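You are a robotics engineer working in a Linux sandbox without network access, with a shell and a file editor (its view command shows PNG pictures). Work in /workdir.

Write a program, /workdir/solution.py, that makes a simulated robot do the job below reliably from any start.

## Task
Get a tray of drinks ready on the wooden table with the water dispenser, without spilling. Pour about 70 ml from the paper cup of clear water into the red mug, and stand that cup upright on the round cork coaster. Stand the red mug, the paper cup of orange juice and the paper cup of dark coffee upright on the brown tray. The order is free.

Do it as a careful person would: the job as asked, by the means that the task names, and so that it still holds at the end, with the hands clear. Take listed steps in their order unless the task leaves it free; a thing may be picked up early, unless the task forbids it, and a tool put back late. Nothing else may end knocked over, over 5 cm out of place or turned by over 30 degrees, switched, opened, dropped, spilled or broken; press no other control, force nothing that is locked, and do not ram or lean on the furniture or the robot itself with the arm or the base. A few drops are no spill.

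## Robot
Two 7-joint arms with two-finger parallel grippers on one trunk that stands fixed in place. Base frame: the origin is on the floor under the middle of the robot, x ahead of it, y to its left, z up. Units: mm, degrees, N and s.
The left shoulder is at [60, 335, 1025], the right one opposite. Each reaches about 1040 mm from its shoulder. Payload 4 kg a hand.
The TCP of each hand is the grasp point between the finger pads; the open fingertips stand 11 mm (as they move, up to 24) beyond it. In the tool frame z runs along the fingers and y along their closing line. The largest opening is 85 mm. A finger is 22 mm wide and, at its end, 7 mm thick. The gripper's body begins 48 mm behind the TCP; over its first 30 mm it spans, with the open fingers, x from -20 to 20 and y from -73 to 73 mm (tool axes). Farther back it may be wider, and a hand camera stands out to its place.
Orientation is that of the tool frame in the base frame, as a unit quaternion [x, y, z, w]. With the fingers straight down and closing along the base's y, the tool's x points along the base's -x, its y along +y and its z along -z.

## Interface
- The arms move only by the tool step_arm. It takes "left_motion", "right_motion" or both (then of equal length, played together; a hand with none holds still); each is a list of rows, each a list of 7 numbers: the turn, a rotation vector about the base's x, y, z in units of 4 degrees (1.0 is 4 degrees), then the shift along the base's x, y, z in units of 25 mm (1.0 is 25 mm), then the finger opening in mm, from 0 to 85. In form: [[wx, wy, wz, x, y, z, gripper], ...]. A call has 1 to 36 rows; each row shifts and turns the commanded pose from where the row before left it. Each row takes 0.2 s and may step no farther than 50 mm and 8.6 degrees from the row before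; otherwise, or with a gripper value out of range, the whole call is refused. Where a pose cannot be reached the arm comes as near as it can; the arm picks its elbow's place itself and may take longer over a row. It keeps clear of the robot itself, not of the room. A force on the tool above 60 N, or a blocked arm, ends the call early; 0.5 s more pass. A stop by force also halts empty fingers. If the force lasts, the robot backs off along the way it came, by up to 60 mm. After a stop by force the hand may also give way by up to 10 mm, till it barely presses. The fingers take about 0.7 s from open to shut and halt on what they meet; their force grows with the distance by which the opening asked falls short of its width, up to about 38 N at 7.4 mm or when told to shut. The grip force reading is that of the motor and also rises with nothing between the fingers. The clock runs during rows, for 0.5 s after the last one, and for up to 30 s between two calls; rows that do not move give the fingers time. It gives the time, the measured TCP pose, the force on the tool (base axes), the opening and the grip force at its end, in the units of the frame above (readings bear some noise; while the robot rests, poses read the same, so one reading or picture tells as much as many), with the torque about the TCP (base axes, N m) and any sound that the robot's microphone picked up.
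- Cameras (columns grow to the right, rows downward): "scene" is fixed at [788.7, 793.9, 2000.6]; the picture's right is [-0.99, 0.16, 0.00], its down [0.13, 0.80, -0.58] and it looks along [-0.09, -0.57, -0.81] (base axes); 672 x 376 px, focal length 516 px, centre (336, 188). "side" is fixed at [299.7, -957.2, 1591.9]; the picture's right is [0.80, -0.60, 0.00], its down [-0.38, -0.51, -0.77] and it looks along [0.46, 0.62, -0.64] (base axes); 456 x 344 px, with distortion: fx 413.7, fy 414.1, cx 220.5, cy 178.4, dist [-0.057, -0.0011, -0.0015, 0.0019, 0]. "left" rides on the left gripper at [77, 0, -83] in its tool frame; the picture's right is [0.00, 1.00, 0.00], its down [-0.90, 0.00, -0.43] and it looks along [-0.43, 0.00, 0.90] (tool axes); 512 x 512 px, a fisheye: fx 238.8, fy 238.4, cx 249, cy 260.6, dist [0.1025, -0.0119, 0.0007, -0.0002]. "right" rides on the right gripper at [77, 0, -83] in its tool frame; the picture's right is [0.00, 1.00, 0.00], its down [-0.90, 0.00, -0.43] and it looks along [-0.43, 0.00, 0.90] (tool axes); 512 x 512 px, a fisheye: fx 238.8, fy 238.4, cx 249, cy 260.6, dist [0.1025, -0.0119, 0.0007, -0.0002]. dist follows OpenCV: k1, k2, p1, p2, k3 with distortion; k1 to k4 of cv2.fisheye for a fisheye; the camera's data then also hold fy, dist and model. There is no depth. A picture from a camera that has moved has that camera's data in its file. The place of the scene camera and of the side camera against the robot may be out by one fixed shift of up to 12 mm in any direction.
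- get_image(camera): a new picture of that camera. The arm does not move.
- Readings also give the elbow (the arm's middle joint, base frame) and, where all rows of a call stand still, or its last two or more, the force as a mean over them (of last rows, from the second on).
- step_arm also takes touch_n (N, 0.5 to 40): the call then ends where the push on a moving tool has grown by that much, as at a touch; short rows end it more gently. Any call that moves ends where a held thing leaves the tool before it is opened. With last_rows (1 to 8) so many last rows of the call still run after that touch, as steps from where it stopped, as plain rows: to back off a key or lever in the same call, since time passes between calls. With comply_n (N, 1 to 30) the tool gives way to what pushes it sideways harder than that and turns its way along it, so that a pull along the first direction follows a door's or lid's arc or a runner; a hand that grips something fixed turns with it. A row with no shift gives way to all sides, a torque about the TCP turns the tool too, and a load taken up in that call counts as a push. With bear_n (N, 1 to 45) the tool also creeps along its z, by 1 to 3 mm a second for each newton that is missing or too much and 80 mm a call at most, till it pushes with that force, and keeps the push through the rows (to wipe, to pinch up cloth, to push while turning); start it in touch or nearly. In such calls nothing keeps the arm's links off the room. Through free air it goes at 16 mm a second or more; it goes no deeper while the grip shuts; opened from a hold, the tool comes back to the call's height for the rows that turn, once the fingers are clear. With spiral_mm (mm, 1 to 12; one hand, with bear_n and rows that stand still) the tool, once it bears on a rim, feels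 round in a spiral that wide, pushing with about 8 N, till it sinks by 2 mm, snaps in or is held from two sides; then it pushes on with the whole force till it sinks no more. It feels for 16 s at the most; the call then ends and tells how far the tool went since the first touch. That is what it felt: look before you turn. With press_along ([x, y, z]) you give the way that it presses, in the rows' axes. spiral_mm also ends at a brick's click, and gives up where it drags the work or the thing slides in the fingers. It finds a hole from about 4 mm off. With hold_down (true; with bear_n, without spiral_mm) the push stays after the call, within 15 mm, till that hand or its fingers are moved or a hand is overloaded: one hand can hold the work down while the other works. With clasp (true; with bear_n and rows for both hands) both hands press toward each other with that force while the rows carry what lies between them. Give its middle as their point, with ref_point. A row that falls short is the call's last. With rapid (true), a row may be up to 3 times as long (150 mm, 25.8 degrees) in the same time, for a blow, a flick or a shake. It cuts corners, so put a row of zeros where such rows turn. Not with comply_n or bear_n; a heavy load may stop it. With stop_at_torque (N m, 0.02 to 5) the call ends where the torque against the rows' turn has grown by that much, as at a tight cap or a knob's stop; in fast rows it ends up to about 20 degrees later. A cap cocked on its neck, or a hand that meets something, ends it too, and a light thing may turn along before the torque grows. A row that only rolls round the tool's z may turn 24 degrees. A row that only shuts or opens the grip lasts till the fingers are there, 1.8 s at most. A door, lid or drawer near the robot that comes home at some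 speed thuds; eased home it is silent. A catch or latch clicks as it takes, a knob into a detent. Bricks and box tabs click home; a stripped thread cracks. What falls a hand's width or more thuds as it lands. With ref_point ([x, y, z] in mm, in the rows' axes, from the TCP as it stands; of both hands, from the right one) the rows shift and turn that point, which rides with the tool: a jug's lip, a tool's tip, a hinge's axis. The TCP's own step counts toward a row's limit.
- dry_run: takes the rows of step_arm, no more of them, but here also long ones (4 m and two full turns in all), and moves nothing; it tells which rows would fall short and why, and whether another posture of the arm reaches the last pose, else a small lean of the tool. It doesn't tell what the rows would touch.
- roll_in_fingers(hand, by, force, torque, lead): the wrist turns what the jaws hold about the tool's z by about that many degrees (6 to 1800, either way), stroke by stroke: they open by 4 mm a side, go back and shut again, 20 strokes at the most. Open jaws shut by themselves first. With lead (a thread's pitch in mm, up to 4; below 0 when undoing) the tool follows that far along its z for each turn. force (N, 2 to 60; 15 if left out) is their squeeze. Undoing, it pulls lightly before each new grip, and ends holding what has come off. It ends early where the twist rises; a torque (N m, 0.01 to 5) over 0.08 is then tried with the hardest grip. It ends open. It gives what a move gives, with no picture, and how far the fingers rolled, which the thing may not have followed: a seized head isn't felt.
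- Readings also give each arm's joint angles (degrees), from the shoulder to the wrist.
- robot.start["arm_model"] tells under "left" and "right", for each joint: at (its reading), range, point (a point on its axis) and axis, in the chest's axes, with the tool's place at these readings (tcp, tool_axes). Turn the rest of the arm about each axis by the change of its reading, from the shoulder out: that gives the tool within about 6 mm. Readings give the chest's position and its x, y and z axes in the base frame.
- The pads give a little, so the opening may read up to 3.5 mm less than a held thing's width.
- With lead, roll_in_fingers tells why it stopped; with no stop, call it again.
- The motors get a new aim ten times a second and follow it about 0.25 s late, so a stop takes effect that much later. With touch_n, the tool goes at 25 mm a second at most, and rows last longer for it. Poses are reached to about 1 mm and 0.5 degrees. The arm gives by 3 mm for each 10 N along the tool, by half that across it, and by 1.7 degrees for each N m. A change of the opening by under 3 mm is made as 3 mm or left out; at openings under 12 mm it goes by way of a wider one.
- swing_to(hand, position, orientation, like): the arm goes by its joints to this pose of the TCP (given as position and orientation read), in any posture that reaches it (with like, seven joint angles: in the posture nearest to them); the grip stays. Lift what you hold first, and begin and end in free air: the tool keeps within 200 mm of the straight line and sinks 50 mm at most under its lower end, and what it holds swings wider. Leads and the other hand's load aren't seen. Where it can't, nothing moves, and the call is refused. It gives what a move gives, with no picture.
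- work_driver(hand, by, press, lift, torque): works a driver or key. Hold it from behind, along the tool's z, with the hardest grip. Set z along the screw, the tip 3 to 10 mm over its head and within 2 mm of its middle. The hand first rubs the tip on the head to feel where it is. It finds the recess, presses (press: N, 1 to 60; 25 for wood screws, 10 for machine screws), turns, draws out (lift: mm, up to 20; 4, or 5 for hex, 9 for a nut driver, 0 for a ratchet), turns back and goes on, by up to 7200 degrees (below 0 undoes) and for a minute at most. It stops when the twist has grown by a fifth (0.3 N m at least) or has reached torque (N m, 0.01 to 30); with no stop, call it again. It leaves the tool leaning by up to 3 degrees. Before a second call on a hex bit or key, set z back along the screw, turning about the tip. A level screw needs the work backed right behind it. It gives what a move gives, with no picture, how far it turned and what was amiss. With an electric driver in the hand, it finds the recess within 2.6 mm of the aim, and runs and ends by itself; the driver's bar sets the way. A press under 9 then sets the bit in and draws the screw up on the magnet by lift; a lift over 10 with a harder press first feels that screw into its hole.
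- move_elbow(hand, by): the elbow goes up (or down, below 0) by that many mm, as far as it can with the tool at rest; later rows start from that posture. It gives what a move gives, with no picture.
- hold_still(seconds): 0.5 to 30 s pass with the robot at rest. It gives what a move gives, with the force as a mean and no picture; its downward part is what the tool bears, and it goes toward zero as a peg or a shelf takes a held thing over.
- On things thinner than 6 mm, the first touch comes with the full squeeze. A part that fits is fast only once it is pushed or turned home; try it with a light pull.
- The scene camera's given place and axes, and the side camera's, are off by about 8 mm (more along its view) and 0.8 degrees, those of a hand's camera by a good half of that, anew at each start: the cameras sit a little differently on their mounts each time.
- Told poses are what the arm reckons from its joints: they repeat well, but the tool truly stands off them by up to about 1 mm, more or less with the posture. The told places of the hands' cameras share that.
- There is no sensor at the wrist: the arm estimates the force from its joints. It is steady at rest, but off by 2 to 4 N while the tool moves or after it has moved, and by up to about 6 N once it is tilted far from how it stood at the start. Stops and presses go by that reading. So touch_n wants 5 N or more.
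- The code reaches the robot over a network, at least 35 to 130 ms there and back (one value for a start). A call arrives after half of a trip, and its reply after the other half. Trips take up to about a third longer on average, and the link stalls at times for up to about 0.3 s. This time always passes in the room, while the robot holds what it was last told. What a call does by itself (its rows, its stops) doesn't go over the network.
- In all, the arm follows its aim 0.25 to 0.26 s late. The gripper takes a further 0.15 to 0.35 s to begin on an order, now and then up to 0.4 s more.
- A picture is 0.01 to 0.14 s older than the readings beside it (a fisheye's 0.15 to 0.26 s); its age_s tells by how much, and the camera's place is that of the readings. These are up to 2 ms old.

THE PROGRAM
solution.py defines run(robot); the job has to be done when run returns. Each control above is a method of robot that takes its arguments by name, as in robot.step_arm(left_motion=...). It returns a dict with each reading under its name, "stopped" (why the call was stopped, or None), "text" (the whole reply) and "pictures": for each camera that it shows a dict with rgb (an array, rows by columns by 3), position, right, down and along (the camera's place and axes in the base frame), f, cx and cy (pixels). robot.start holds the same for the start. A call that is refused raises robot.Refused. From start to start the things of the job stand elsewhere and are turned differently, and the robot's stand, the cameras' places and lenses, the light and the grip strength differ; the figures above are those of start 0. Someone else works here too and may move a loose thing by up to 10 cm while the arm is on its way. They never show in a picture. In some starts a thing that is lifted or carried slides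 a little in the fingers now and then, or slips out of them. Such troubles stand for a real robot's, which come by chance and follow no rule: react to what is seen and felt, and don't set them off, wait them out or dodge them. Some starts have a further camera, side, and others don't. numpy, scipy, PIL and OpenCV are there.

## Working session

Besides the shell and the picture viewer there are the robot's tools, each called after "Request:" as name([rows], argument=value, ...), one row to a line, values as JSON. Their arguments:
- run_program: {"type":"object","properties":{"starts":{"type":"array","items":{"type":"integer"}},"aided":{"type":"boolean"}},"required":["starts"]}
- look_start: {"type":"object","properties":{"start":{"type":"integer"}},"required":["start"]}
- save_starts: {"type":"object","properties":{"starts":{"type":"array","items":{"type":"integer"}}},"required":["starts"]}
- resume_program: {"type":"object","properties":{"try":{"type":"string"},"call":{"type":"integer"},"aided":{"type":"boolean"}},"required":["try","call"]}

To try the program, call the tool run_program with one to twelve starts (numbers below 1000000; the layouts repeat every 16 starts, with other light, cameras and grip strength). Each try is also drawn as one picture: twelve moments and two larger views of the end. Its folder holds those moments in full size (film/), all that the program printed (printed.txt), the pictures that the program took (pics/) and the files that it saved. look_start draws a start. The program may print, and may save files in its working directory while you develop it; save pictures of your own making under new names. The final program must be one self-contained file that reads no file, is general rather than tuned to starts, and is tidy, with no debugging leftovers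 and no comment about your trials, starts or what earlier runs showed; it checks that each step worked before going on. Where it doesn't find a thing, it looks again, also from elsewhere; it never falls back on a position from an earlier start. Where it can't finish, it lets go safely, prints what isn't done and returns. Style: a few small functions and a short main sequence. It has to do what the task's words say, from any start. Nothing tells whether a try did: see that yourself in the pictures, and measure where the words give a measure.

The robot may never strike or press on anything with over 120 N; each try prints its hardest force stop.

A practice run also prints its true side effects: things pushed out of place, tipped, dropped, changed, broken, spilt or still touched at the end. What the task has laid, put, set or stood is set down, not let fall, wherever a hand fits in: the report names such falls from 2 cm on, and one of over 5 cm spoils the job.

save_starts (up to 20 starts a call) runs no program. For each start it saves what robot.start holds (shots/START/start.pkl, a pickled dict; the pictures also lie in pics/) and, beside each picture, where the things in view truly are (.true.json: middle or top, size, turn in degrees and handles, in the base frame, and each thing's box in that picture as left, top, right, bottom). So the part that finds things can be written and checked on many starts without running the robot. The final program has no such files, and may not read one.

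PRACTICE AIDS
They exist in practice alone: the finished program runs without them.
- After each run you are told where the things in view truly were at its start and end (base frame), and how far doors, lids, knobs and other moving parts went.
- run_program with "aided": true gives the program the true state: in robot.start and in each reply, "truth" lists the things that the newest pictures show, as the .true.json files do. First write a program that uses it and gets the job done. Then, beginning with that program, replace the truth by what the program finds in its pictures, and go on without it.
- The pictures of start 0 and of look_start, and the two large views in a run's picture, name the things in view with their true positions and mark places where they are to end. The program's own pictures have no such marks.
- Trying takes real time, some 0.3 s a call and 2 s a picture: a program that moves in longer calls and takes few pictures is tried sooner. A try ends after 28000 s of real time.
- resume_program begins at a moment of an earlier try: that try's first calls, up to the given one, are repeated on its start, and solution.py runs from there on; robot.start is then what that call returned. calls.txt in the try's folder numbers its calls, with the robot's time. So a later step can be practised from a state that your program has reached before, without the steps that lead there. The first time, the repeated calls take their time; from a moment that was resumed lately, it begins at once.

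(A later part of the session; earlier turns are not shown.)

```bash
cd /workdir && ls && wc -l src/*.py && cat src/a_vision.py
```

```text
build.sh
dev
pics
runs
shots
solution.py
src
start0
  363 src/a_vision.py
  336 src/b_plan.py
  481 src/c_robot.py
 1180 total
import contextlib
import copy
from collections import Counter, namedtuple

import cv2
import numpy as np
from scipy import ndimage
from scipy.optimize import least_squares
from scipy.spatial.transform import Rotation, Slerp

UP = np.array([0.0, 0.0, 1.0])
TABLE = 750.0
CUP_R, CUP_H = 36.5, 80.0
MUG_R, MUG_H = 39.0, 95.0
COASTER_R, COASTER_H = 50.0, 6.0
TRAY_HALF, TRAY_CORNER, TRAY_RIM, TRAY_FLOOR = (105.0, 60.0), 45.0, 20.0, 4.0
TAP_HEIGHT, TAP_SPACING = 139.0, 94.0
HANDLE_WAYS = np.arange(0, 360, 4)
GRIPPER_OUTLINE = ([0, 0.28, 0.3, 0.44, 0.62, 0.86, 1.1], [0.58, 0.58, 0.11, 0.12, 0.33, 0.35, 0.62])
KNUCKLE_HOLES = np.array([[20.6, side * y, z] for side in (-1, 1) for y, z in ((29.3, -59.2), (23.7, -65.7))])


# ---------------------------------------------------------------- geometry

def heading(degrees):
    """Level unit vectors in the given directions."""
    a = np.radians(degrees)
    return np.stack([np.cos(a), np.sin(a), 0 * a], -1)


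def bearing(v):
    return np.degrees(np.arctan2(v[..., 1], v[..., 0]))


def flat(v):
    """Level length of vectors."""
    return np.hypot(v[..., 0], v[..., 1])


def wrap(degrees, period=360):
    return (degrees + period / 2) % period - period / 2


def turn(rotvec):
    return Rotation.from_rotvec(rotvec, degrees=True).as_matrix()


def turned(v, degrees):
    """A vector turned about the upright by the given angles."""
    return v[0] * heading(degrees) + v[1] * heading(degrees + 90) + v[2] * UP


def at_height(point, z):
    return np.array([point[0], point[1], z])


def grid(centre, half, step):
    """A level square of points; rows run along x, columns along y."""
    line = np.arange(-half, half + step / 2, step)
    x, y = np.meshgrid(line, line, indexing="ij")
    return np.asarray(centre) + np.dstack([x, y, 0 * x])


def outline(radius, half=(0, 0), yaw=0.0):
    """Points and outward normals of a level rectangle with round corners, by default a circle."""
    ways = heading(np.arange(0, 360, 5))
    points = ways / abs(ways).max(1, keepdims=True) * [half[0] + radius, half[1] + radius, 0]
    core = np.clip(points, [-half[0], -half[1], 0], [*half, 0])
    out = (points - core) / flat(points - core)[:, None]
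    return (core + radius * out) @ turn(yaw * UP).T, out @ turn(yaw * UP).T


# ---------------------------------------------------------------- seeing

class View:
    """A hand camera's picture; mount is that camera's correction (shift, turn) in tool axes.

    colour holds the logarithms of green, red/green and blue/green, each less the value of the wooden table.
    """

    def __init__(self, picture, tcp, axes, mount):
        self.picture, self.tcp, self.axes, self.mount = picture, tcp, axes, mount
        rgb = cv2.GaussianBlur(picture["rgb"].astype(np.float32), (0, 0), 0.7) + 4
        self.white = np.log(np.minimum(rgb[..., 0], rgb[..., 2]))
        r, g, b = np.moveaxis(np.log(cv2.GaussianBlur(rgb, (0, 0), 0.7)), 2, 0)
        colour = np.dstack([g, r - g, b - g])
        wood = (abs(r - g - 0.07) < 0.1) & (abs(b - g + 0.36) < 0.14) & (g > 3.6)
        self.colour = colour - (np.median(colour[wood], 0) if wood.sum() > 500 else np.float32([4.5, 0.07, -0.31]))

    @property
    def eye(self):
        return np.asarray(self.picture["position"]) + self.axes @ self.mount[:3]

    @property
    def azimuth(self):
        return bearing(self.axes[:, 1]) + 90

    def pixels(self, points):
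        p = self.picture
        twist = turn(self.axes @ self.mount[3:])
        c = (points - self.eye) @ twist @ np.column_stack([p["right"], p["down"], p["along"]])
        off = flat(c) + 1e-9
        angle = np.minimum(np.arctan2(off, c[..., 2]), 1.5)
        scale = angle * np.polyval([*p["dist"][::-1], 1], angle ** 2) / off
        return np.stack([p["cx"] + p["f"] * scale * c[..., 0], p["cy"] + p["fy"] * scale * c[..., 1]], -1)

    def sample(self, image, points):
        uv = self.pixels(points).astype(np.float32)
        values = cv2.remap(image, uv.reshape(-1, uv.shape[-2], 2), None, cv2.INTER_LINEAR)
        return values.reshape(uv.shape[:-1] + image.shape[2:])

    def sees(self, points):
        """Whether points lie in the lens's circle and are not hidden by the open gripper."""
        p = self.picture
        uv = self.pixels(points)
        off = (uv - [p["cx"], p["cy"]]) / p["f"]
        clear = off[..., 1] < np.interp(abs(off[..., 0]), *GRIPPER_OUTLINE)
        return clear & (flat(off) < 1.16) & (abs(uv - 255.5) < 252).all(-1)

    def pixel_size(self, point):
        return np.linalg.norm(point - self.eye) / self.picture["f"]

    def steepness(self, point):
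        return (self.eye[2] - point[2]) / np.linalg.norm(point - self.eye)


def edge_offsets(view, image, ring, out, reach):
    """For each point of a ring, how far outward the image falls most steeply, and how steeply."""
    steps = np.linspace(-reach, reach, 41)
    profile = view.sample(image, ring[:, None] + steps[:, None] * out[:, None])
    fall = -ndimage.gaussian_filter1d(profile, 1.5, order=1, mode="nearest") * np.hanning(45)[2:-2] ** 0.3
    best = np.clip(fall.argmax(1), 1, 39)
    a, b, c = (fall[np.arange(len(best)), best + i] for i in (-1, 0, 1))
    shift = np.clip(0.5 * (a - c) / np.minimum(a - 2 * b + c, -1e-9), -1, 1)
    return steps[best] + shift * reach / 20, b * 20 / reach


def robust_fit(basis, values, usable, spread):
    """A linear fit that disregards stray values. Gives its coefficients and which values it fits."""
    weight = usable * 1.0
    for _ in range(6):
        coefficients = np.linalg.lstsq(basis * weight[:, None], values * weight, rcond=None)[0]
        miss = (values - basis @ coefficients) / spread
        weight = usable / (1 + miss ** 2)
    return coefficients, usable & (abs(miss) < 1.3)


def fit_outline(view, image, centre, radius, half=(0, 0), yaw=0.0, slack=5):
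    """Fits an outline to where the image falls. Gives centre, radius, yaw and the share of it that was seen."""
    pixel = view.pixel_size(centre)
    for reach in (slack + pixel, 2 + 1.5 * pixel, 1 + 1.5 * pixel):
        ring, out = outline(radius, half, yaw)
        basis = np.column_stack([out[:, :2], np.ones(len(out)), np.cross(ring, out)[:, 2].round(6)])
        offset, fall = edge_offsets(view, image, centre + ring, out, reach)
        good = view.sees(centre + ring) & (fall * pixel > 0.015)
        if good.sum() < 20:
            return centre, radius, yaw, 0.0
        change, fits = robust_fit(basis, offset, good, 0.3 + 0.4 * pixel + 0.01 * half[0])
        centre, radius, yaw = centre + [*change[:2], 0], radius + change[2], yaw + np.degrees(change[3])
        if not 20 < radius < 70:
            return centre, radius, yaw, 0.0
    return centre, radius, yaw, fits.mean()


def outline_matches(view, image, z, radius, half=(0, 0), yaws=(0.0,), step=2.5, least=0.42):
    """(centre, yaw) of the places at height z where the image falls outward along an outline, best first."""
    points = grid(at_height(view.eye, z), min(1.9 * (view.eye[2] - z), 800), step)
    gx, gy = np.gradient(cv2.GaussianBlur(view.sample(image, points), (0, 0), 0.8))
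    weight = view.sees(points) / (np.hypot(gx, gy) + 0.02)
    size = int((np.hypot(*half) + radius) / step) + 4
    scores = []
    for yaw in yaws:
        ring, out = outline(radius, half, yaw)
        kernel = np.zeros((2 * size + 1, 2 * size + 1, 3))
        np.add.at(kernel, tuple((ring[:, :2] / step + size).round().astype(int).T), -out / len(out))
        kernel = cv2.GaussianBlur(kernel, (0, 0), 0.7)
        scores.append(cv2.filter2D(gx * weight, -1, kernel[..., 0]) + cv2.filter2D(gy * weight, -1, kernel[..., 1]))
    score, which = np.max(scores, 0), np.argmax(scores, 0)
    peaks = (score == ndimage.maximum_filter(score, 15)) & (score > least)
    return [(points[peaks][i], yaws[which[peaks][i]]) for i in np.argsort(-score[peaks])[:12]]


def name_rim(view, centre, radius):
    """Tells by the colours on, in and under a rim whose it is."""
    pixel = view.pixel_size(centre)
    rim = np.median(view.sample(view.colour, centre + outline(radius - 1.5 - pixel)[0]), 0)
    edge = np.median(view.sample(view.colour, centre + outline(radius + 0.3 * pixel)[0]), 0)
    disc = grid(centre, 26, 2)
    inside = view.sample(view.colour, disc)[flat(disc - centre) < 27]
    near_side = centre + (radius - 5) * heading(bearing(view.eye - centre) + np.linspace(-40, 40, 9))
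    wall = np.median(view.sample(view.colour, near_side - np.linspace(14, 40, 6)[:, None, None] * UP), (0, 1))
    if not (rim[0] > -0.6 and 0.08 < rim[2] < 0.42):
        return None
    if np.mean(inside[:, 2] < -0.3) > 0.12:
        return "juice"
    if edge[1] > 0.02:
        return "mug" if np.mean(inside[:, 1] > 0.2) < 0.1 else None
    if edge[1] < -0.065:
        return "other mug" if wall[1] < -0.22 else None
    if np.mean((inside[:, 0] < rim[0] - 0.7) & (inside[:, 1] > 0)) > 0.1:
        return "coffee"
    if np.mean(inside[:, 1] < rim[1] - 0.05) > 0.07 and rim[2] < 0.27:
        return "water"


def find_vessels(view, known=()):
    """The rim centres of the cups and mugs that a picture shows, by name.

    A rim whose colours tell nothing takes the name of the known (name, place) at which it is.
    """
    found = {}
    for z, edge, names in ((TABLE + CUP_H, CUP_R, ("water", "juice", "coffee")), (TABLE + MUG_H, MUG_R, ("mug", "other mug"))):
        for start, _ in outline_matches(view, view.white, z, edge + 0.5):
            centre, radius, _, share = fit_outline(view, view.white, start, edge)
            steep = view.steepness(centre)
            if share > 0.7 and steep > 0.5 and abs(radius - edge) < 5:
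                name = name_rim(view, centre, radius) or next((n for n, place in known if n in names and flat(place - centre) < 15), None)
                if name in names and share * steep > found.get(name, (0,))[0]:
                    found[name] = share * steep, centre
    return {name: centre for name, (_, centre) in found.items()}


def rim_in_hand(view, name):
    """The centre of the rim between the fingers and its width across them as a share of its length; or None.

    A gripped paper cup is oval, so its distance from the camera is told by its length along the fingers.
    """
    radius, parts = size(name)[0], heading(np.arange(-150, 151, 5))[:, :2]
    ways = heading(view.azimuth + np.array([0, 90]))
    centre, out = view.tcp + turned(GRASPS[name], view.azimuth), parts @ ways
    tries = np.mgrid[-21:13:1.5, -4.5:5:1.5, 0.6:1.15:0.025, 0.75:1.01:0.05].reshape(4, -1).T
    tries[:, 2:] = radius * tries[:, 2:3] * np.column_stack([np.ones(len(tries)), tries[:, 3]])
    rings = centre + (tries[:, None, :2] + tries[:, None, 2:] * parts) @ ways
    bright = cv2.GaussianBlur(view.white, (0, 0), 1.2)
    crest = view.sample(bright, rings - 1.3 * out)
    contrast = np.minimum(crest - view.sample(bright, rings + 1.5 * out), 3 * (crest - view.sample(bright, rings - 4.5 * out)) + 0.1)
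    shape = tries[np.clip(contrast, -0.1, 0.25).mean(1).argmax()]
    for reach in (2.5, 1.5):
        offset, fall = edge_offsets(view, view.white, centre + (shape[:2] + shape[2:] * parts) @ ways, out, reach)
        change, fits = robust_fit(np.column_stack([parts, parts ** 2]), offset, fall > 0.03, 0.4)
        shape = shape + change
    if fits.mean() > 0.55:
        return view.eye + (centre + shape[:2] @ ways - view.eye) * radius / shape[2], shape[3] / shape[2]


def inner_radius(depth):
    """The paper cup's, so far under its rim."""
    return 33.7 - 0.12 * depth


def water_depth(view, rim, oval):
    """How far the water line in the held cup lies under its rim, or None."""
    wet = view.colour @ np.float32([-0.25, -1, 1])
    parts, ways = heading(np.arange(0, 360, 4))[:, :2], heading(view.azimuth + np.array([0, 90]))
    out, spokes = parts @ ways, (parts * [1, oval]) @ ways

    def line(depth, wider=0.0):
        return rim - depth * UP + (inner_radius(depth) + wider) * spokes

    def shows(points):
        through = view.eye + (points - view.eye) * (rim[2] - view.eye[2]) / (points[..., 2:] - view.eye[2]) - rim
        return flat(through @ ways.T / [1, oval]) < CUP_R - 5

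    depths = np.arange(8.0, 76)[:, None, None]
    step = (view.sample(wet, line(depths, -1.2)) - view.sample(wet, line(depths, 1.2))) * shows(line(depths, 1.2))
    depth, shift = depths.ravel()[step.mean(1).argmax()], np.zeros(3)
    for reach in (3, 1.5, 1):
        offset, fall = edge_offsets(view, wet, line(depth) + shift, out, reach)
        change, fits = robust_fit(np.column_stack([out[:, :2], np.sum(out * spokes, 1)]), offset, shows(line(depth) + shift) & (fall > 0.01), 0.35)
        shift[:2] += change[:2]
        depth -= change[2] / (0.12 + inner_radius(depth) / (view.eye[2] - rim[2] + depth))
    return depth if fits.mean() > 0.45 else None


def handle_votes(view, rim):
    """For each of HANDLE_WAYS, how much the picture speaks for the mug's handle standing out that way."""
    profile = np.array([[52, -19], [58, -19], [64, -22], [69, -28], [71, -36], [71, -44], [69, -52]])
    points = rim + heading(HANDLE_WAYS)[:, None] * profile[:, :1] + UP * profile[:, 1:]
    ray = points - view.eye
    crossings = [view.eye + ray * (rim[2] - depth - view.eye[2]) / ray[..., 2:] for depth in np.linspace(0, MUG_H, 12)]
    beside = flat(np.array(crossings) - rim).min(0) > MUG_R + 2 + 1.5 * view.pixel_size(rim)
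    light, red, _ = np.moveaxis(view.sample(view.colour, points), -1, 0)
    handle = view.sees(points) & beside & (red > 0.3) & (light + red > -0.75)
    narrow = handle & ~np.roll(handle, 7, 0) & ~np.roll(handle, -7, 0)
    votes = narrow.sum(1) - 0.7 * np.sum(view.sees(points) & beside & (red < 0.2), 1)
    return ndimage.gaussian_filter1d(votes, 1, mode="wrap") / view.pixel_size(rim)


def find_coaster(view):
    """The middle of the coaster's top, or None."""
    cork = cv2.GaussianBlur(2 * np.minimum(view.colour[..., 1], 0.15), (0, 0), 1)
    for start, _ in outline_matches(view, cork, TABLE + COASTER_H, COASTER_R, least=0.3):
        centre, radius, _, share = fit_outline(view, cork, start, COASTER_R)
        _, red, blue = np.median(view.sample(view.colour, centre + outline(COASTER_R - 6)[0]), 0)
        if share > 0.5 and abs(radius - COASTER_R) < 3 and 0.08 < red < 0.28 and -0.2 < blue < 0.08:
            return centre


def find_tray(view):
    """The middle of the tray's floor and the direction of its long side, or None."""
    brown = cv2.GaussianBlur(2 * np.minimum(view.colour[..., 1], 0.12) + np.clip(view.colour[..., 2], -0.2, 0.2), (0, 0), 1)
    for start, yaw in outline_matches(view, brown, TABLE + TRAY_RIM, TRAY_CORNER, TRAY_HALF, np.arange(0, 180, 6), 5, 0.25)[:3]:
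        centre, radius, yaw, share = fit_outline(view, brown, start, TRAY_CORNER, TRAY_HALF, yaw, 10)
        inner = centre + outline(TRAY_CORNER - 15, TRAY_HALF, yaw)[0]
        _, red, blue = np.moveaxis(view.sample(view.colour, inner), -1, 0)
        if share > 0.5 and abs(radius - TRAY_CORNER) < 4 and np.mean((0.04 < red) & (red < 0.25) & (blue > 0.08)) > 0.5:
            return at_height(centre, TABLE + TRAY_FLOOR), yaw


def find_taps(views):
    """The point between the dispenser's pink and blue tap labels, or None."""
    points = grid([700, -300, TABLE + TAP_HEIGHT], 800, 4)
    side = np.array([0, TAP_SPACING / 2, 0])
    score = 0
    for view in views:
        pink, between, blue = (view.sample(view.colour, points + k * side) for k in (1, 0, -1))
        fits = (pink[..., 1] > 0.35) & (pink[..., 2] > 0.22) & (pink[..., 0] > -0.6) & (abs(between[..., 1]) < 0.2)
        score = score + ndimage.gaussian_filter(1.0 * (fits & (blue[..., 1] < -0.2) & (blue[..., 2] > 0.6)), 2)
    return points[np.unravel_index(score.argmax(), score.shape)] if score.max() > 0.4 else None


def shows_wood(view, points):
    light, red, blue = np.moveaxis(view.sample(view.colour, points), -1, 0)
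    return view.sees(points) & (light > -0.5) & (abs(red) < 0.06) & (abs(blue) < 0.11)


def find_holes(view):
    """Pixels of the four dark holes in the open gripper's knuckles; NaN for one that does not show."""
    image = cv2.GaussianBlur(view.white, (0, 0), 1.3)
    around = [np.roll(image, np.round(8 * h[:2]).astype(int), (0, 1)) for h in heading(np.arange(0, 360, 30))]
    dot = ndimage.maximum_filter(np.clip(np.min(around, 0) - image, 0, 0.5), 5)
    shifts = np.mgrid[-16:16, -16:16, -16:16].reshape(3, -1).T
    holes = view.tcp + (KNUCKLE_HOLES[:, None] + shifts) @ view.axes.T
    score = view.sample(dot, holes.reshape(-1, 32, 3)).reshape(4, -1)
    best = np.argmax(score.sum(0) - 0.002 * np.linalg.norm(shifts, axis=1))
    spots = view.pixels(holes[:, best])
    dark = cv2.GaussianBlur(image, (0, 0), 5) - image
    for spot in list(spots) * 6:
        patch = cv2.getRectSubPix(dark, (13, 13), tuple(spot))
        spot += np.array(ndimage.center_of_mass(np.maximum(patch - 0.4 * patch.max(), 1e-6))[::-1]) - 6
    spots[(score[:, best] < 0.25) | (spots[:, 1] > 503)] = np.nan
    return spots


def calibrate(views, mounts):
    """Corrects the cameras' mounts so that the grippers show where they are and all views agree on the rims."""
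    holes = [(view, find_holes(view)) for view in {id(view.mount): view for view in views}.values()]

    def misfit(x, sightings):
        for mount, values in zip(mounts, x[:12].reshape(2, 6)):
            mount[:] = values
        errors = [np.nan_to_num(view.pixels(view.tcp + KNUCKLE_HOLES @ view.axes.T) - uv).ravel() / 0.5 for view, uv in holes]
        errors += [(view.pixels(at_height(x[12 + 2 * i:], z)) - uv) / spread for view, i, z, uv, spread in sightings]
        return np.concatenate([*errors, x[:12] / np.tile([4, 4, 6, 0.4, 0.4, 0.4], 2)])

    x = least_squares(misfit, np.zeros(12), loss="soft_l1", args=([],)).x
    found = [(view, name, rim) for view in views for name, rim in find_vessels(view).items()]
    names = sorted({name for _, name, _ in found})
    x = np.concatenate([x, *(np.median([rim[:2] for _, n, rim in found if n == name], 0) for name in names)])
    sightings = [(view, names.index(name), rim[2], view.pixels(rim), 0.3 + 0.5 / view.pixel_size(rim)) for view, name, rim in found]
    for loss in ("soft_l1", "cauchy"):
        x = least_squares(misfit, x, loss=loss, args=(sightings,)).x
    misfit(x, sightings)
```

```bash
cd /workdir && cat src/b_plan.py
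```

```text
# ---------------------------------------------------------------- what stands where

WANTED_ML = 70.0
DRINKS = ("juice", "coffee", "water", "mug")
TRAY_SLOTS = np.array([[-82.0, -36, 0], [0, 36, 0], [82, -36, 0]])
TABLE_CELLS = grid([650, -300, TABLE], 900, 10)

# A grasp tells where a held vessel's rim is: ahead of the TCP, to its left and above it.
# The water is held near its centre of mass, where it does not turn in the fingers when it is tilted.
GRASPS = {"juice": (0.0, 0, 21), "coffee": (0.0, 0, 21), "water": (14.0, 0, 39), "mug": (0.0, 0, 21)}
Load = namedtuple("Load", "name grasp pitch handle")


def size(name):
    """Radius and height of a vessel."""
    return (MUG_R, MUG_H) if "mug" in name else (CUP_R, CUP_H)


class Scene:
    """What is known of the table. at holds the middle of each vessel's foot, of the coaster, the tray and the taps."""

    def __init__(self):
        self.at, self.doubt = {}, {}
        self.tray_yaw = None
        self.handle_votes = np.zeros(len(HANDLE_WAYS))
        self.wood = np.zeros(TABLE_CELLS.shape[:2], bool)
        self.lost = set()
        self.load, self.grasp_error = None, 0.0
        self.first_depth, self.poured_ml = None, 0.0

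    @property
    def poured(self):
        return self.poured_ml > WANTED_ML - 5

    @property
    def held(self):
        return self.load and self.load.name

    def grasp(self, name):
        return self.load.grasp if name == self.held else GRASPS[name]

    @property
    def handle(self):
        return HANDLE_WAYS[self.handle_votes.argmax()]

    def with_moved(self, name, place):
        scene = copy.copy(self)
        scene.at = {**self.at, name: place}
        return scene

    def with_load(self, load):
        scene = copy.copy(self)
        scene.load = load
        return scene

    def on_tray_axes(self, points):
        return (points - self.at["tray"]) @ turn(self.tray_yaw * UP)

    def support(self, point):
        """The height of what a vessel at that point stands on."""
        if "coaster" in self.at and flat(point - self.at["coaster"]) < COASTER_R:
            return TABLE + COASTER_H
        on_tray = "tray" in self.at and (abs(self.on_tray_axes(point)[:2]) < np.add(TRAY_HALF, TRAY_CORNER)).all()
        return TABLE + TRAY_FLOOR * on_tray

    def is_home(self, name):
        if name == "water":
            return self.poured and flat(self.at[name] - self.at["coaster"]) < 18
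        return (self.poured or name != "mug") and (abs(self.on_tray_axes(self.at[name])[:2]) < [98, 52]).all()

    def pending(self):
        """The vessels that are not yet where they are to end, and with which one can still go on."""
        if self.lost & {"coaster", "tray"}:
            return []
        stuck = {"water", "mug"} if self.lost & {"water", "mug"} and not self.poured else self.lost
        return [name for name in DRINKS if name not in stuck | self.lost and not self.is_home(name)]

    def homes(self, name):
        """The free places where a vessel may end, with costs that have far tray slots filled first and the mug come last."""
        if name == "water":
            return [(self.at["coaster"], 0)]
        patterns = [self.at["tray"] + (TRAY_SLOTS * [1, side, 1]) @ turn(self.tray_yaw * UP).T for side in (1, -1)]
        others = [self.at[other] for other in DRINKS if other != name]
        free = [[slot for slot in slots if all(flat(slot - other) > 92 for other in others)] for slots in patterns]
        slots = max(free, key=lambda slots: (len(slots), sum(flat(slot - SHOULDER["right"]) for slot in slots)))
        away = [flat(slot - SHOULDER["right"]) for slot in slots]
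        wait = 100 if name == "mug" and len(slots) > 1 else 0
        return [(slot, wait + 0.4 * (max(away) - distance)) for slot, distance in zip(slots, away)]

    def bare_spots(self, name):
        """Places on bare table with room to set a vessel down."""
        wood = ndimage.binary_closing(self.wood, iterations=2)
        spots = TABLE_CELLS[::5, ::5][ndimage.distance_transform_edt(wood)[::5, ::5] >= 6.5]
        beside_tray = flat(np.maximum(abs(self.on_tray_axes(spots)) - [*TRAY_HALF, 0], 0)) > TRAY_CORNER + 70
        roomy = self.clearance(spots[:, None], np.array([MUG_R]), name) > 40
        return spots[beside_tray & roomy & (flat(spots - self.at["coaster"]) > COASTER_R + 70)]

    def posts(self, without):
        """The obstacles as rows of: middle x, y, top, half length, half width, and the radius added round that."""
        x, y, _ = self.at["taps"]
        rows = [[x + 122, y, TABLE + 390, 118, 119, 20], [x + 819, y, 3000, 500, 3000, 0]]
        for name in {*DRINKS, "other mug"} & set(self.at) - {without}:
            radius, height = size(name)
            rows.append([*(self.at[name] + height * UP), 0, 0, radius])
            if "mug" in name:
                rows += handle_posts(self.at[name], self.handle if name == "mug" else -90)
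        return np.array(rows)

    def clearance(self, centres, radii, without):
        return clearance(centres, radii, self.posts(without))


def handle_posts(foot, way):
    return [[*(foot + out * heading(way) + (MUG_H - 13) * UP), 0, 0, 9] for out in (50, 68)]


def clearance(centres, radii, posts):
    """The least gap between a set of balls (the last but one axis of centres) and upright posts."""
    offset = centres[..., None, :] - posts[:, :3]
    aside = flat(np.maximum(abs(offset[..., :2]) - posts[:, 3:5], 0)) - posts[:, 5]
    above = offset[..., 2]
    gap = np.where((aside > 0) & (above > 0), np.hypot(aside, above), np.maximum(aside, above))
    return (gap.min(-1) - radii).min(-1)


# ---------------------------------------------------------------- planning

SHOULDER = {"left": np.array([60.0, 335, 1025]), "right": np.array([60.0, -335, 1025])}
HAND_LENGTH = 309.5
GRIPPER_BALLS = np.array(
    [[x, side * y, z, r] for side in (-1, 1) for x, y, z, r in (
        (0, 45, 2, 10), (0, 49, -16, 12), (0, 54, -33, 15), (0, 53, -62, 22), (0, 20, -68, 22),
        (-42, 12, -92, 19), (-42, 12, -112, 19), (60, 25, -147, 30))]
    + [[79, 0, -97, 29], [0, 0, -100, 40], [0, 0, -150, 40], [0, 0, -200, 44], [0, 0, -255, 48], [0, 0, -309, 55]], float)
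STAND_OFF, LIFT = 56.0, 125.0
PITCHES, AZIMUTHS, POUR_SIDES = np.arange(20, 61, 10), np.arange(-180, 180, 10), np.array([-45, -20, 20, 45])
Job = namedtuple("Job", "cost hand name pitch azimuth place")
Stance = namedtuple("Stance", "high low around lifted")


def tool_axes(azimuth, pitch):
    """Tool orientations with the fingers pitched down, closing level, and the camera on top."""
    azimuth, pitch = np.broadcast_arrays(azimuth, np.radians(pitch))
    cos, sin = np.cos(pitch)[..., None], np.sin(pitch)[..., None]
    ahead = heading(azimuth)
    return np.stack([sin * ahead + cos * UP, heading(azimuth - 90), cos * ahead - sin * UP], -1)


def stance(scene, name, foot, azimuth):
    """The TCP's places at a vessel: high before it, low before it, round it, and with it lifted."""
    rim = foot + size(name)[1] * UP
    around = rim - turned(scene.grasp(name), azimuth)
    back = around - STAND_OFF * heading(azimuth)
    return Stance(back + LIFT * UP, back + (GRASPS[name][2] + 35) * UP, around, around + LIFT * UP)


def hand_balls(load):
    """Balls, in tool axes, round the gripper and what it holds."""
    if load is None:
        return GRIPPER_BALLS
    radius, height = size(load.name)
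    centres = [load.grasp + (radius - height - 6) * UP] + [66 * heading(load.handle) - 25 * UP] * (load.name == "mug")
    return np.vstack([GRIPPER_BALLS, np.column_stack([centres @ tool_axes(0, load.pitch), [radius, 14][:len(centres)]])])


def pose_costs(scene, hand, name, tcp, axes):
    """How awkward tool poses are; infinite where out of reach or too near to anything but the named vessel."""
    wrist = tcp - HAND_LENGTH * axes[..., 2] - SHOULDER[hand]
    slack = np.minimum(722 - np.linalg.norm(wrist, axis=-1), flat(wrist) - 255)
    bend = np.degrees(np.arccos(np.clip(np.sum(axes[..., 2] * (heading(bearing(wrist)) - 0.7 * UP), -1) / 1.221, -1, 1)))
    inward = bearing(wrist) * (-1 if hand == "left" else 1)
    reached = (slack > 0) & (bend < 85) & (inward < 68)
    gap, balls = np.zeros(reached.shape), hand_balls(scene.load)
    centres = np.broadcast_to(tcp, wrist.shape)[reached][:, None] + balls[:, :3] @ np.swapaxes(axes[reached], 1, 2)
    gap[reached] = scene.clearance(centres, balls[:, 3], name)
    return gap_cost(gap) + 0.3 * np.maximum(50 - slack, 0) + (bend / 18) ** 2


def gap_cost(gap):
    return np.where(gap > 4, 0.1 * np.maximum(30 - gap, 0) ** 2, np.inf)


def stance_costs(scene, hand, name, foot, pitches=PITCHES):
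    """By pitch and azimuth, the cost of taking or leaving a vessel at a place."""
    axes, places = tool_axes(AZIMUTHS, pitches[:, None]), stance(scene, name, foot, AZIMUTHS)
    return np.max([pose_costs(scene, hand, name, tcp, axes) for tcp in (*places, (places.low + places.around) / 2)], 0)


def handle_in_way(scene, azimuth):
    """Whether a finger that comes along this azimuth meets the mug's handle from the side, and so turns it away."""
    return abs(abs(wrap(scene.handle - azimuth)) - 88) < 38


def pick_costs(scene, hand, name):
    costs = stance_costs(scene, hand, name, scene.at[name]) + (abs(PITCHES[:, None] - 40) / 8) ** 2
    if name != "mug":
        return np.where((abs(PITCHES[:, None] - 40) <= 10) | (name != "water"), costs, np.inf)
    axes, tcp = tool_axes(AZIMUTHS, PITCHES[:, None]), stance(scene, name, scene.at[name], AZIMUTHS).around
    centres = tcp[:, None] + GRIPPER_BALLS[:, :3] @ np.swapaxes(axes, -1, -2)
    passing = 0.5 * gap_cost(clearance(centres, GRIPPER_BALLS[:, 3], np.array(handle_posts(scene.at[name], scene.handle))))
    nudging = 150 + abs(wrap(scene.handle - AZIMUTHS)) + pose_costs(scene, hand, name, tcp - STAND_OFF * heading(AZIMUTHS), axes)
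    return costs + np.where(handle_in_way(scene, AZIMUTHS), nudging, passing)


def pour_pose(scene, azimuth, pitch, side, tilt):
    """The tool pose that tilts the held cup to that side of the azimuth, with its lip just over the mug."""
    way = heading(azimuth + side)
    tipped = turn(tilt * np.cross(UP, way).reshape(-1, 3)).reshape(way.shape + (3,))
    lip = scene.at["mug"] - 12 * way + (MUG_H + min(14 + 27 / np.tan(np.radians(tilt + 7)), CUP_H + LIFT - MUG_H)) * UP
    to_lip = turned(scene.grasp("water"), azimuth) + CUP_R * way
    return lip - (tipped @ to_lip[..., None])[..., 0], tipped @ tool_axes(azimuth, pitch)


def pour_costs(scene, hand, pitches=PITCHES):
    """By pitch, azimuth and side, the cost of pouring into the mug."""
    pitch, azimuth, side = np.meshgrid(pitches, AZIMUTHS, POUR_SIDES, indexing="ij")
    poses = [pour_pose(scene, azimuth, pitch, side, tilt) for tilt in (0, 30, 55, 80)]
    return np.max([pose_costs(scene, hand, "water", *pose) for pose in poses], 0)


def jobs_to(scene, name, places, pouring=False):
    """The ways for one hand to bring a vessel to one of the (place, cost)."""
    for hand in SHOULDER:
        pick = pick_costs(scene, hand, name)
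        costs = pick.min(1)
        if pouring and np.isfinite(costs).any():
            costs = costs + pour_costs(scene, hand).min((1, 2))
        for place, extra in places if np.isfinite(costs).any() else ():
            total = costs + stance_costs(scene, hand, name, place).min(1) + extra
            yield from (Job(total[i], hand, name, PITCHES[i], AZIMUTHS[pick[i].argmin()], place)
                        for i in np.flatnonzero(np.isfinite(total)))


def direct_jobs(scene, name):
    """The jobs that finish with a vessel; for a mug that waits for its water, these are the water's."""
    name = "water" if name == "mug" and not scene.poured else name
    return list(jobs_to(scene, name, scene.homes(name), name == "water" and not scene.poured))


def relay_jobs(scene, name, moves):
    """Jobs that set a vessel down on the table where it is easier to go on with."""
    spots = [spot for spot in scene.bare_spots(name) if flat(spot - scene.at[name]) > 60
             and max(flat(spot - shoulder) for shoulder in SHOULDER.values()) < 1000]
    ease = [sum(np.minimum(np.sort(stance_costs(scene, hand, name, spot).min(0))[:10], 80).mean() for hand in SHOULDER)
            for spot in spots]
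    places = []
    for i in np.argsort(ease)[:10]:
        after = min([300, *(job.cost for job in direct_jobs(scene.with_moved(name, spots[i]), name))])
        places.append((spots[i], 30 + after + 0.5 * ease[i] + 100 * moves[name]))
    return list(jobs_to(scene, name, places))


def plan(scene, moves):
    """Yields what may be done next, the best first."""
    pending = scene.pending()
    jobs = sorted((job for name in pending if scene.poured or name != "mug" for job in direct_jobs(scene, name)), key=lambda job: job.cost)
    yield from (job for job in jobs if job.cost < 60)
    relays = [job for name in pending for job in relay_jobs(scene, name, moves)]
    yield from sorted([job for job in jobs if job.cost >= 60] + relays, key=lambda job: job.cost)


def route(scene, hand, start, end):
    """Poses that lead from one level tool pose to another round the shoulder and past the obstacles, or None."""
    def polar(tcp, axes):
        wrist = tcp - HAND_LENGTH * axes[:, 2] - SHOULDER[hand]
        aside = wrap(bearing(axes[:, 1]) + 90 - bearing(wrist))
        return np.array([flat(wrist), bearing(wrist), wrist[2], aside, np.degrees(np.arctan2(-axes[2, 2], axes[2, 0]))])

    share = np.linspace(0, 1, 13)[:, None]
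    detours = np.array([[-back, 0, up, aside, 0] for back in range(0, 300, 50) for up in (0, 70, 140) for aside in (0, -35, 35)])
    steps = polar(*start) * (1 - share) + polar(*end) * share + np.sin(np.pi * share) * detours[:, None]
    radius, way, height, aside, pitch = np.moveaxis(steps, -1, 0)
    axes = tool_axes(way + aside, pitch)
    tcp = SHOULDER[hand] + radius[..., None] * heading(way) + height[..., None] * UP + HAND_LENGTH * axes[..., 2]
    costs = pose_costs(scene, hand, scene.held, tcp, axes)[:, 1:-1]
    costs = costs.max(1) + 0.05 * abs(detours).sum(1)
    best = costs.argmin()
    return [*zip(tcp[best, 1:-1], axes[best, 1:-1]), end] if np.isfinite(costs[best]) else None


def viewpoints(scene, hand, place, start):
    """Poses, at the start's pitch, whose camera sees a place past the fingers and what they hold; the best first."""
    axes = tool_axes(AZIMUTHS, np.degrees(np.arctan2(-start[1][2, 2], start[1][2, 0])))
    ends = []
    for ahead, aside in ((170, 230), (170, -230), (330, 0)) if scene.load else ((100, 0), (100, 130), (100, -130), (250, 0)):
        tcp = at_height(place, TABLE + 240) - turned((ahead, aside, 0), AZIMUTHS)
        costs = pose_costs(scene, hand, scene.held, tcp, axes) + 0.05 * (flat(tcp - start[0]) + flat(place - start[0]))
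        ends += [(costs[i], tcp[i], axes[i]) for i in np.argsort(costs)[:6:5] if np.isfinite(costs[i])]
    return [end[1:] for end in sorted(ends, key=lambda end: end[0])]


def best_few(costs, count):
    """The indices of the lowest finite costs."""
    return [np.unravel_index(i, costs.shape) for i in np.argsort(costs, axis=None)[:min(count, np.isfinite(costs).sum())]]


def ways_to_put(scene, hand, place):
    """The azimuths at which the held vessel can be stood at a place."""
    return [AZIMUTHS[i] for i in best_few(stance_costs(scene, hand, scene.held, place, np.array([scene.load.pitch]))[0], 4)]


def ways_to_pour(scene, hand):
    """The (azimuth, side) with which the held cup can be poured into the mug."""
    return [(AZIMUTHS[i], POUR_SIDES[j]) for i, j in best_few(pour_costs(scene, hand, np.array([scene.load.pitch]))[0], 6)]


def planned_load(scene, job):
    handle = wrap(scene.handle - job.azimuth)
    nudged = np.clip(handle, -58, 58) if handle_in_way(scene, job.azimuth) else handle
    return Load(job.name, np.array(GRASPS[job.name]), job.pitch, nudged)


def pours(scene, job):
    return job.name == "water" and not scene.poured and job.place[2] > TABLE


def rehearsal(scene, job, start):
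    """The main poses of a whole job; None if there is no route for a part of it."""
    hand, axes, pick = job.hand, tool_axes(job.azimuth, job.pitch), stance(scene, job.name, scene.at[job.name], job.azimuth)
    loaded = scene.with_load(planned_load(scene, job))

    def extended(poses, scene, endings):
        paths = ((route(scene, hand, poses[-1], ending[0]), ending) for ending in endings if poses)
        return next((poses + path[1:-1:2] + ending for path, ending in paths if path), None)

    def putting(azimuth):
        put = stance(loaded, job.name, job.place, azimuth)
        return [(tcp, tool_axes(azimuth, job.pitch)) for tcp in (put.lifted, put.around, put.high)]

    poses = extended([start], scene, [[(tcp, axes) for tcp in (pick.high, pick.around, pick.lifted)]])
    if pours(scene, job):
        poses = extended(poses, loaded, ([pour_pose(loaded, azimuth, job.pitch, side, tilt) for tilt in (0, 40, 80, 40, 0)]
                                         for azimuth, side in ways_to_pour(loaded, hand)))
    return extended(poses, loaded, map(putting, ways_to_put(loaded, hand, job.place)))
```

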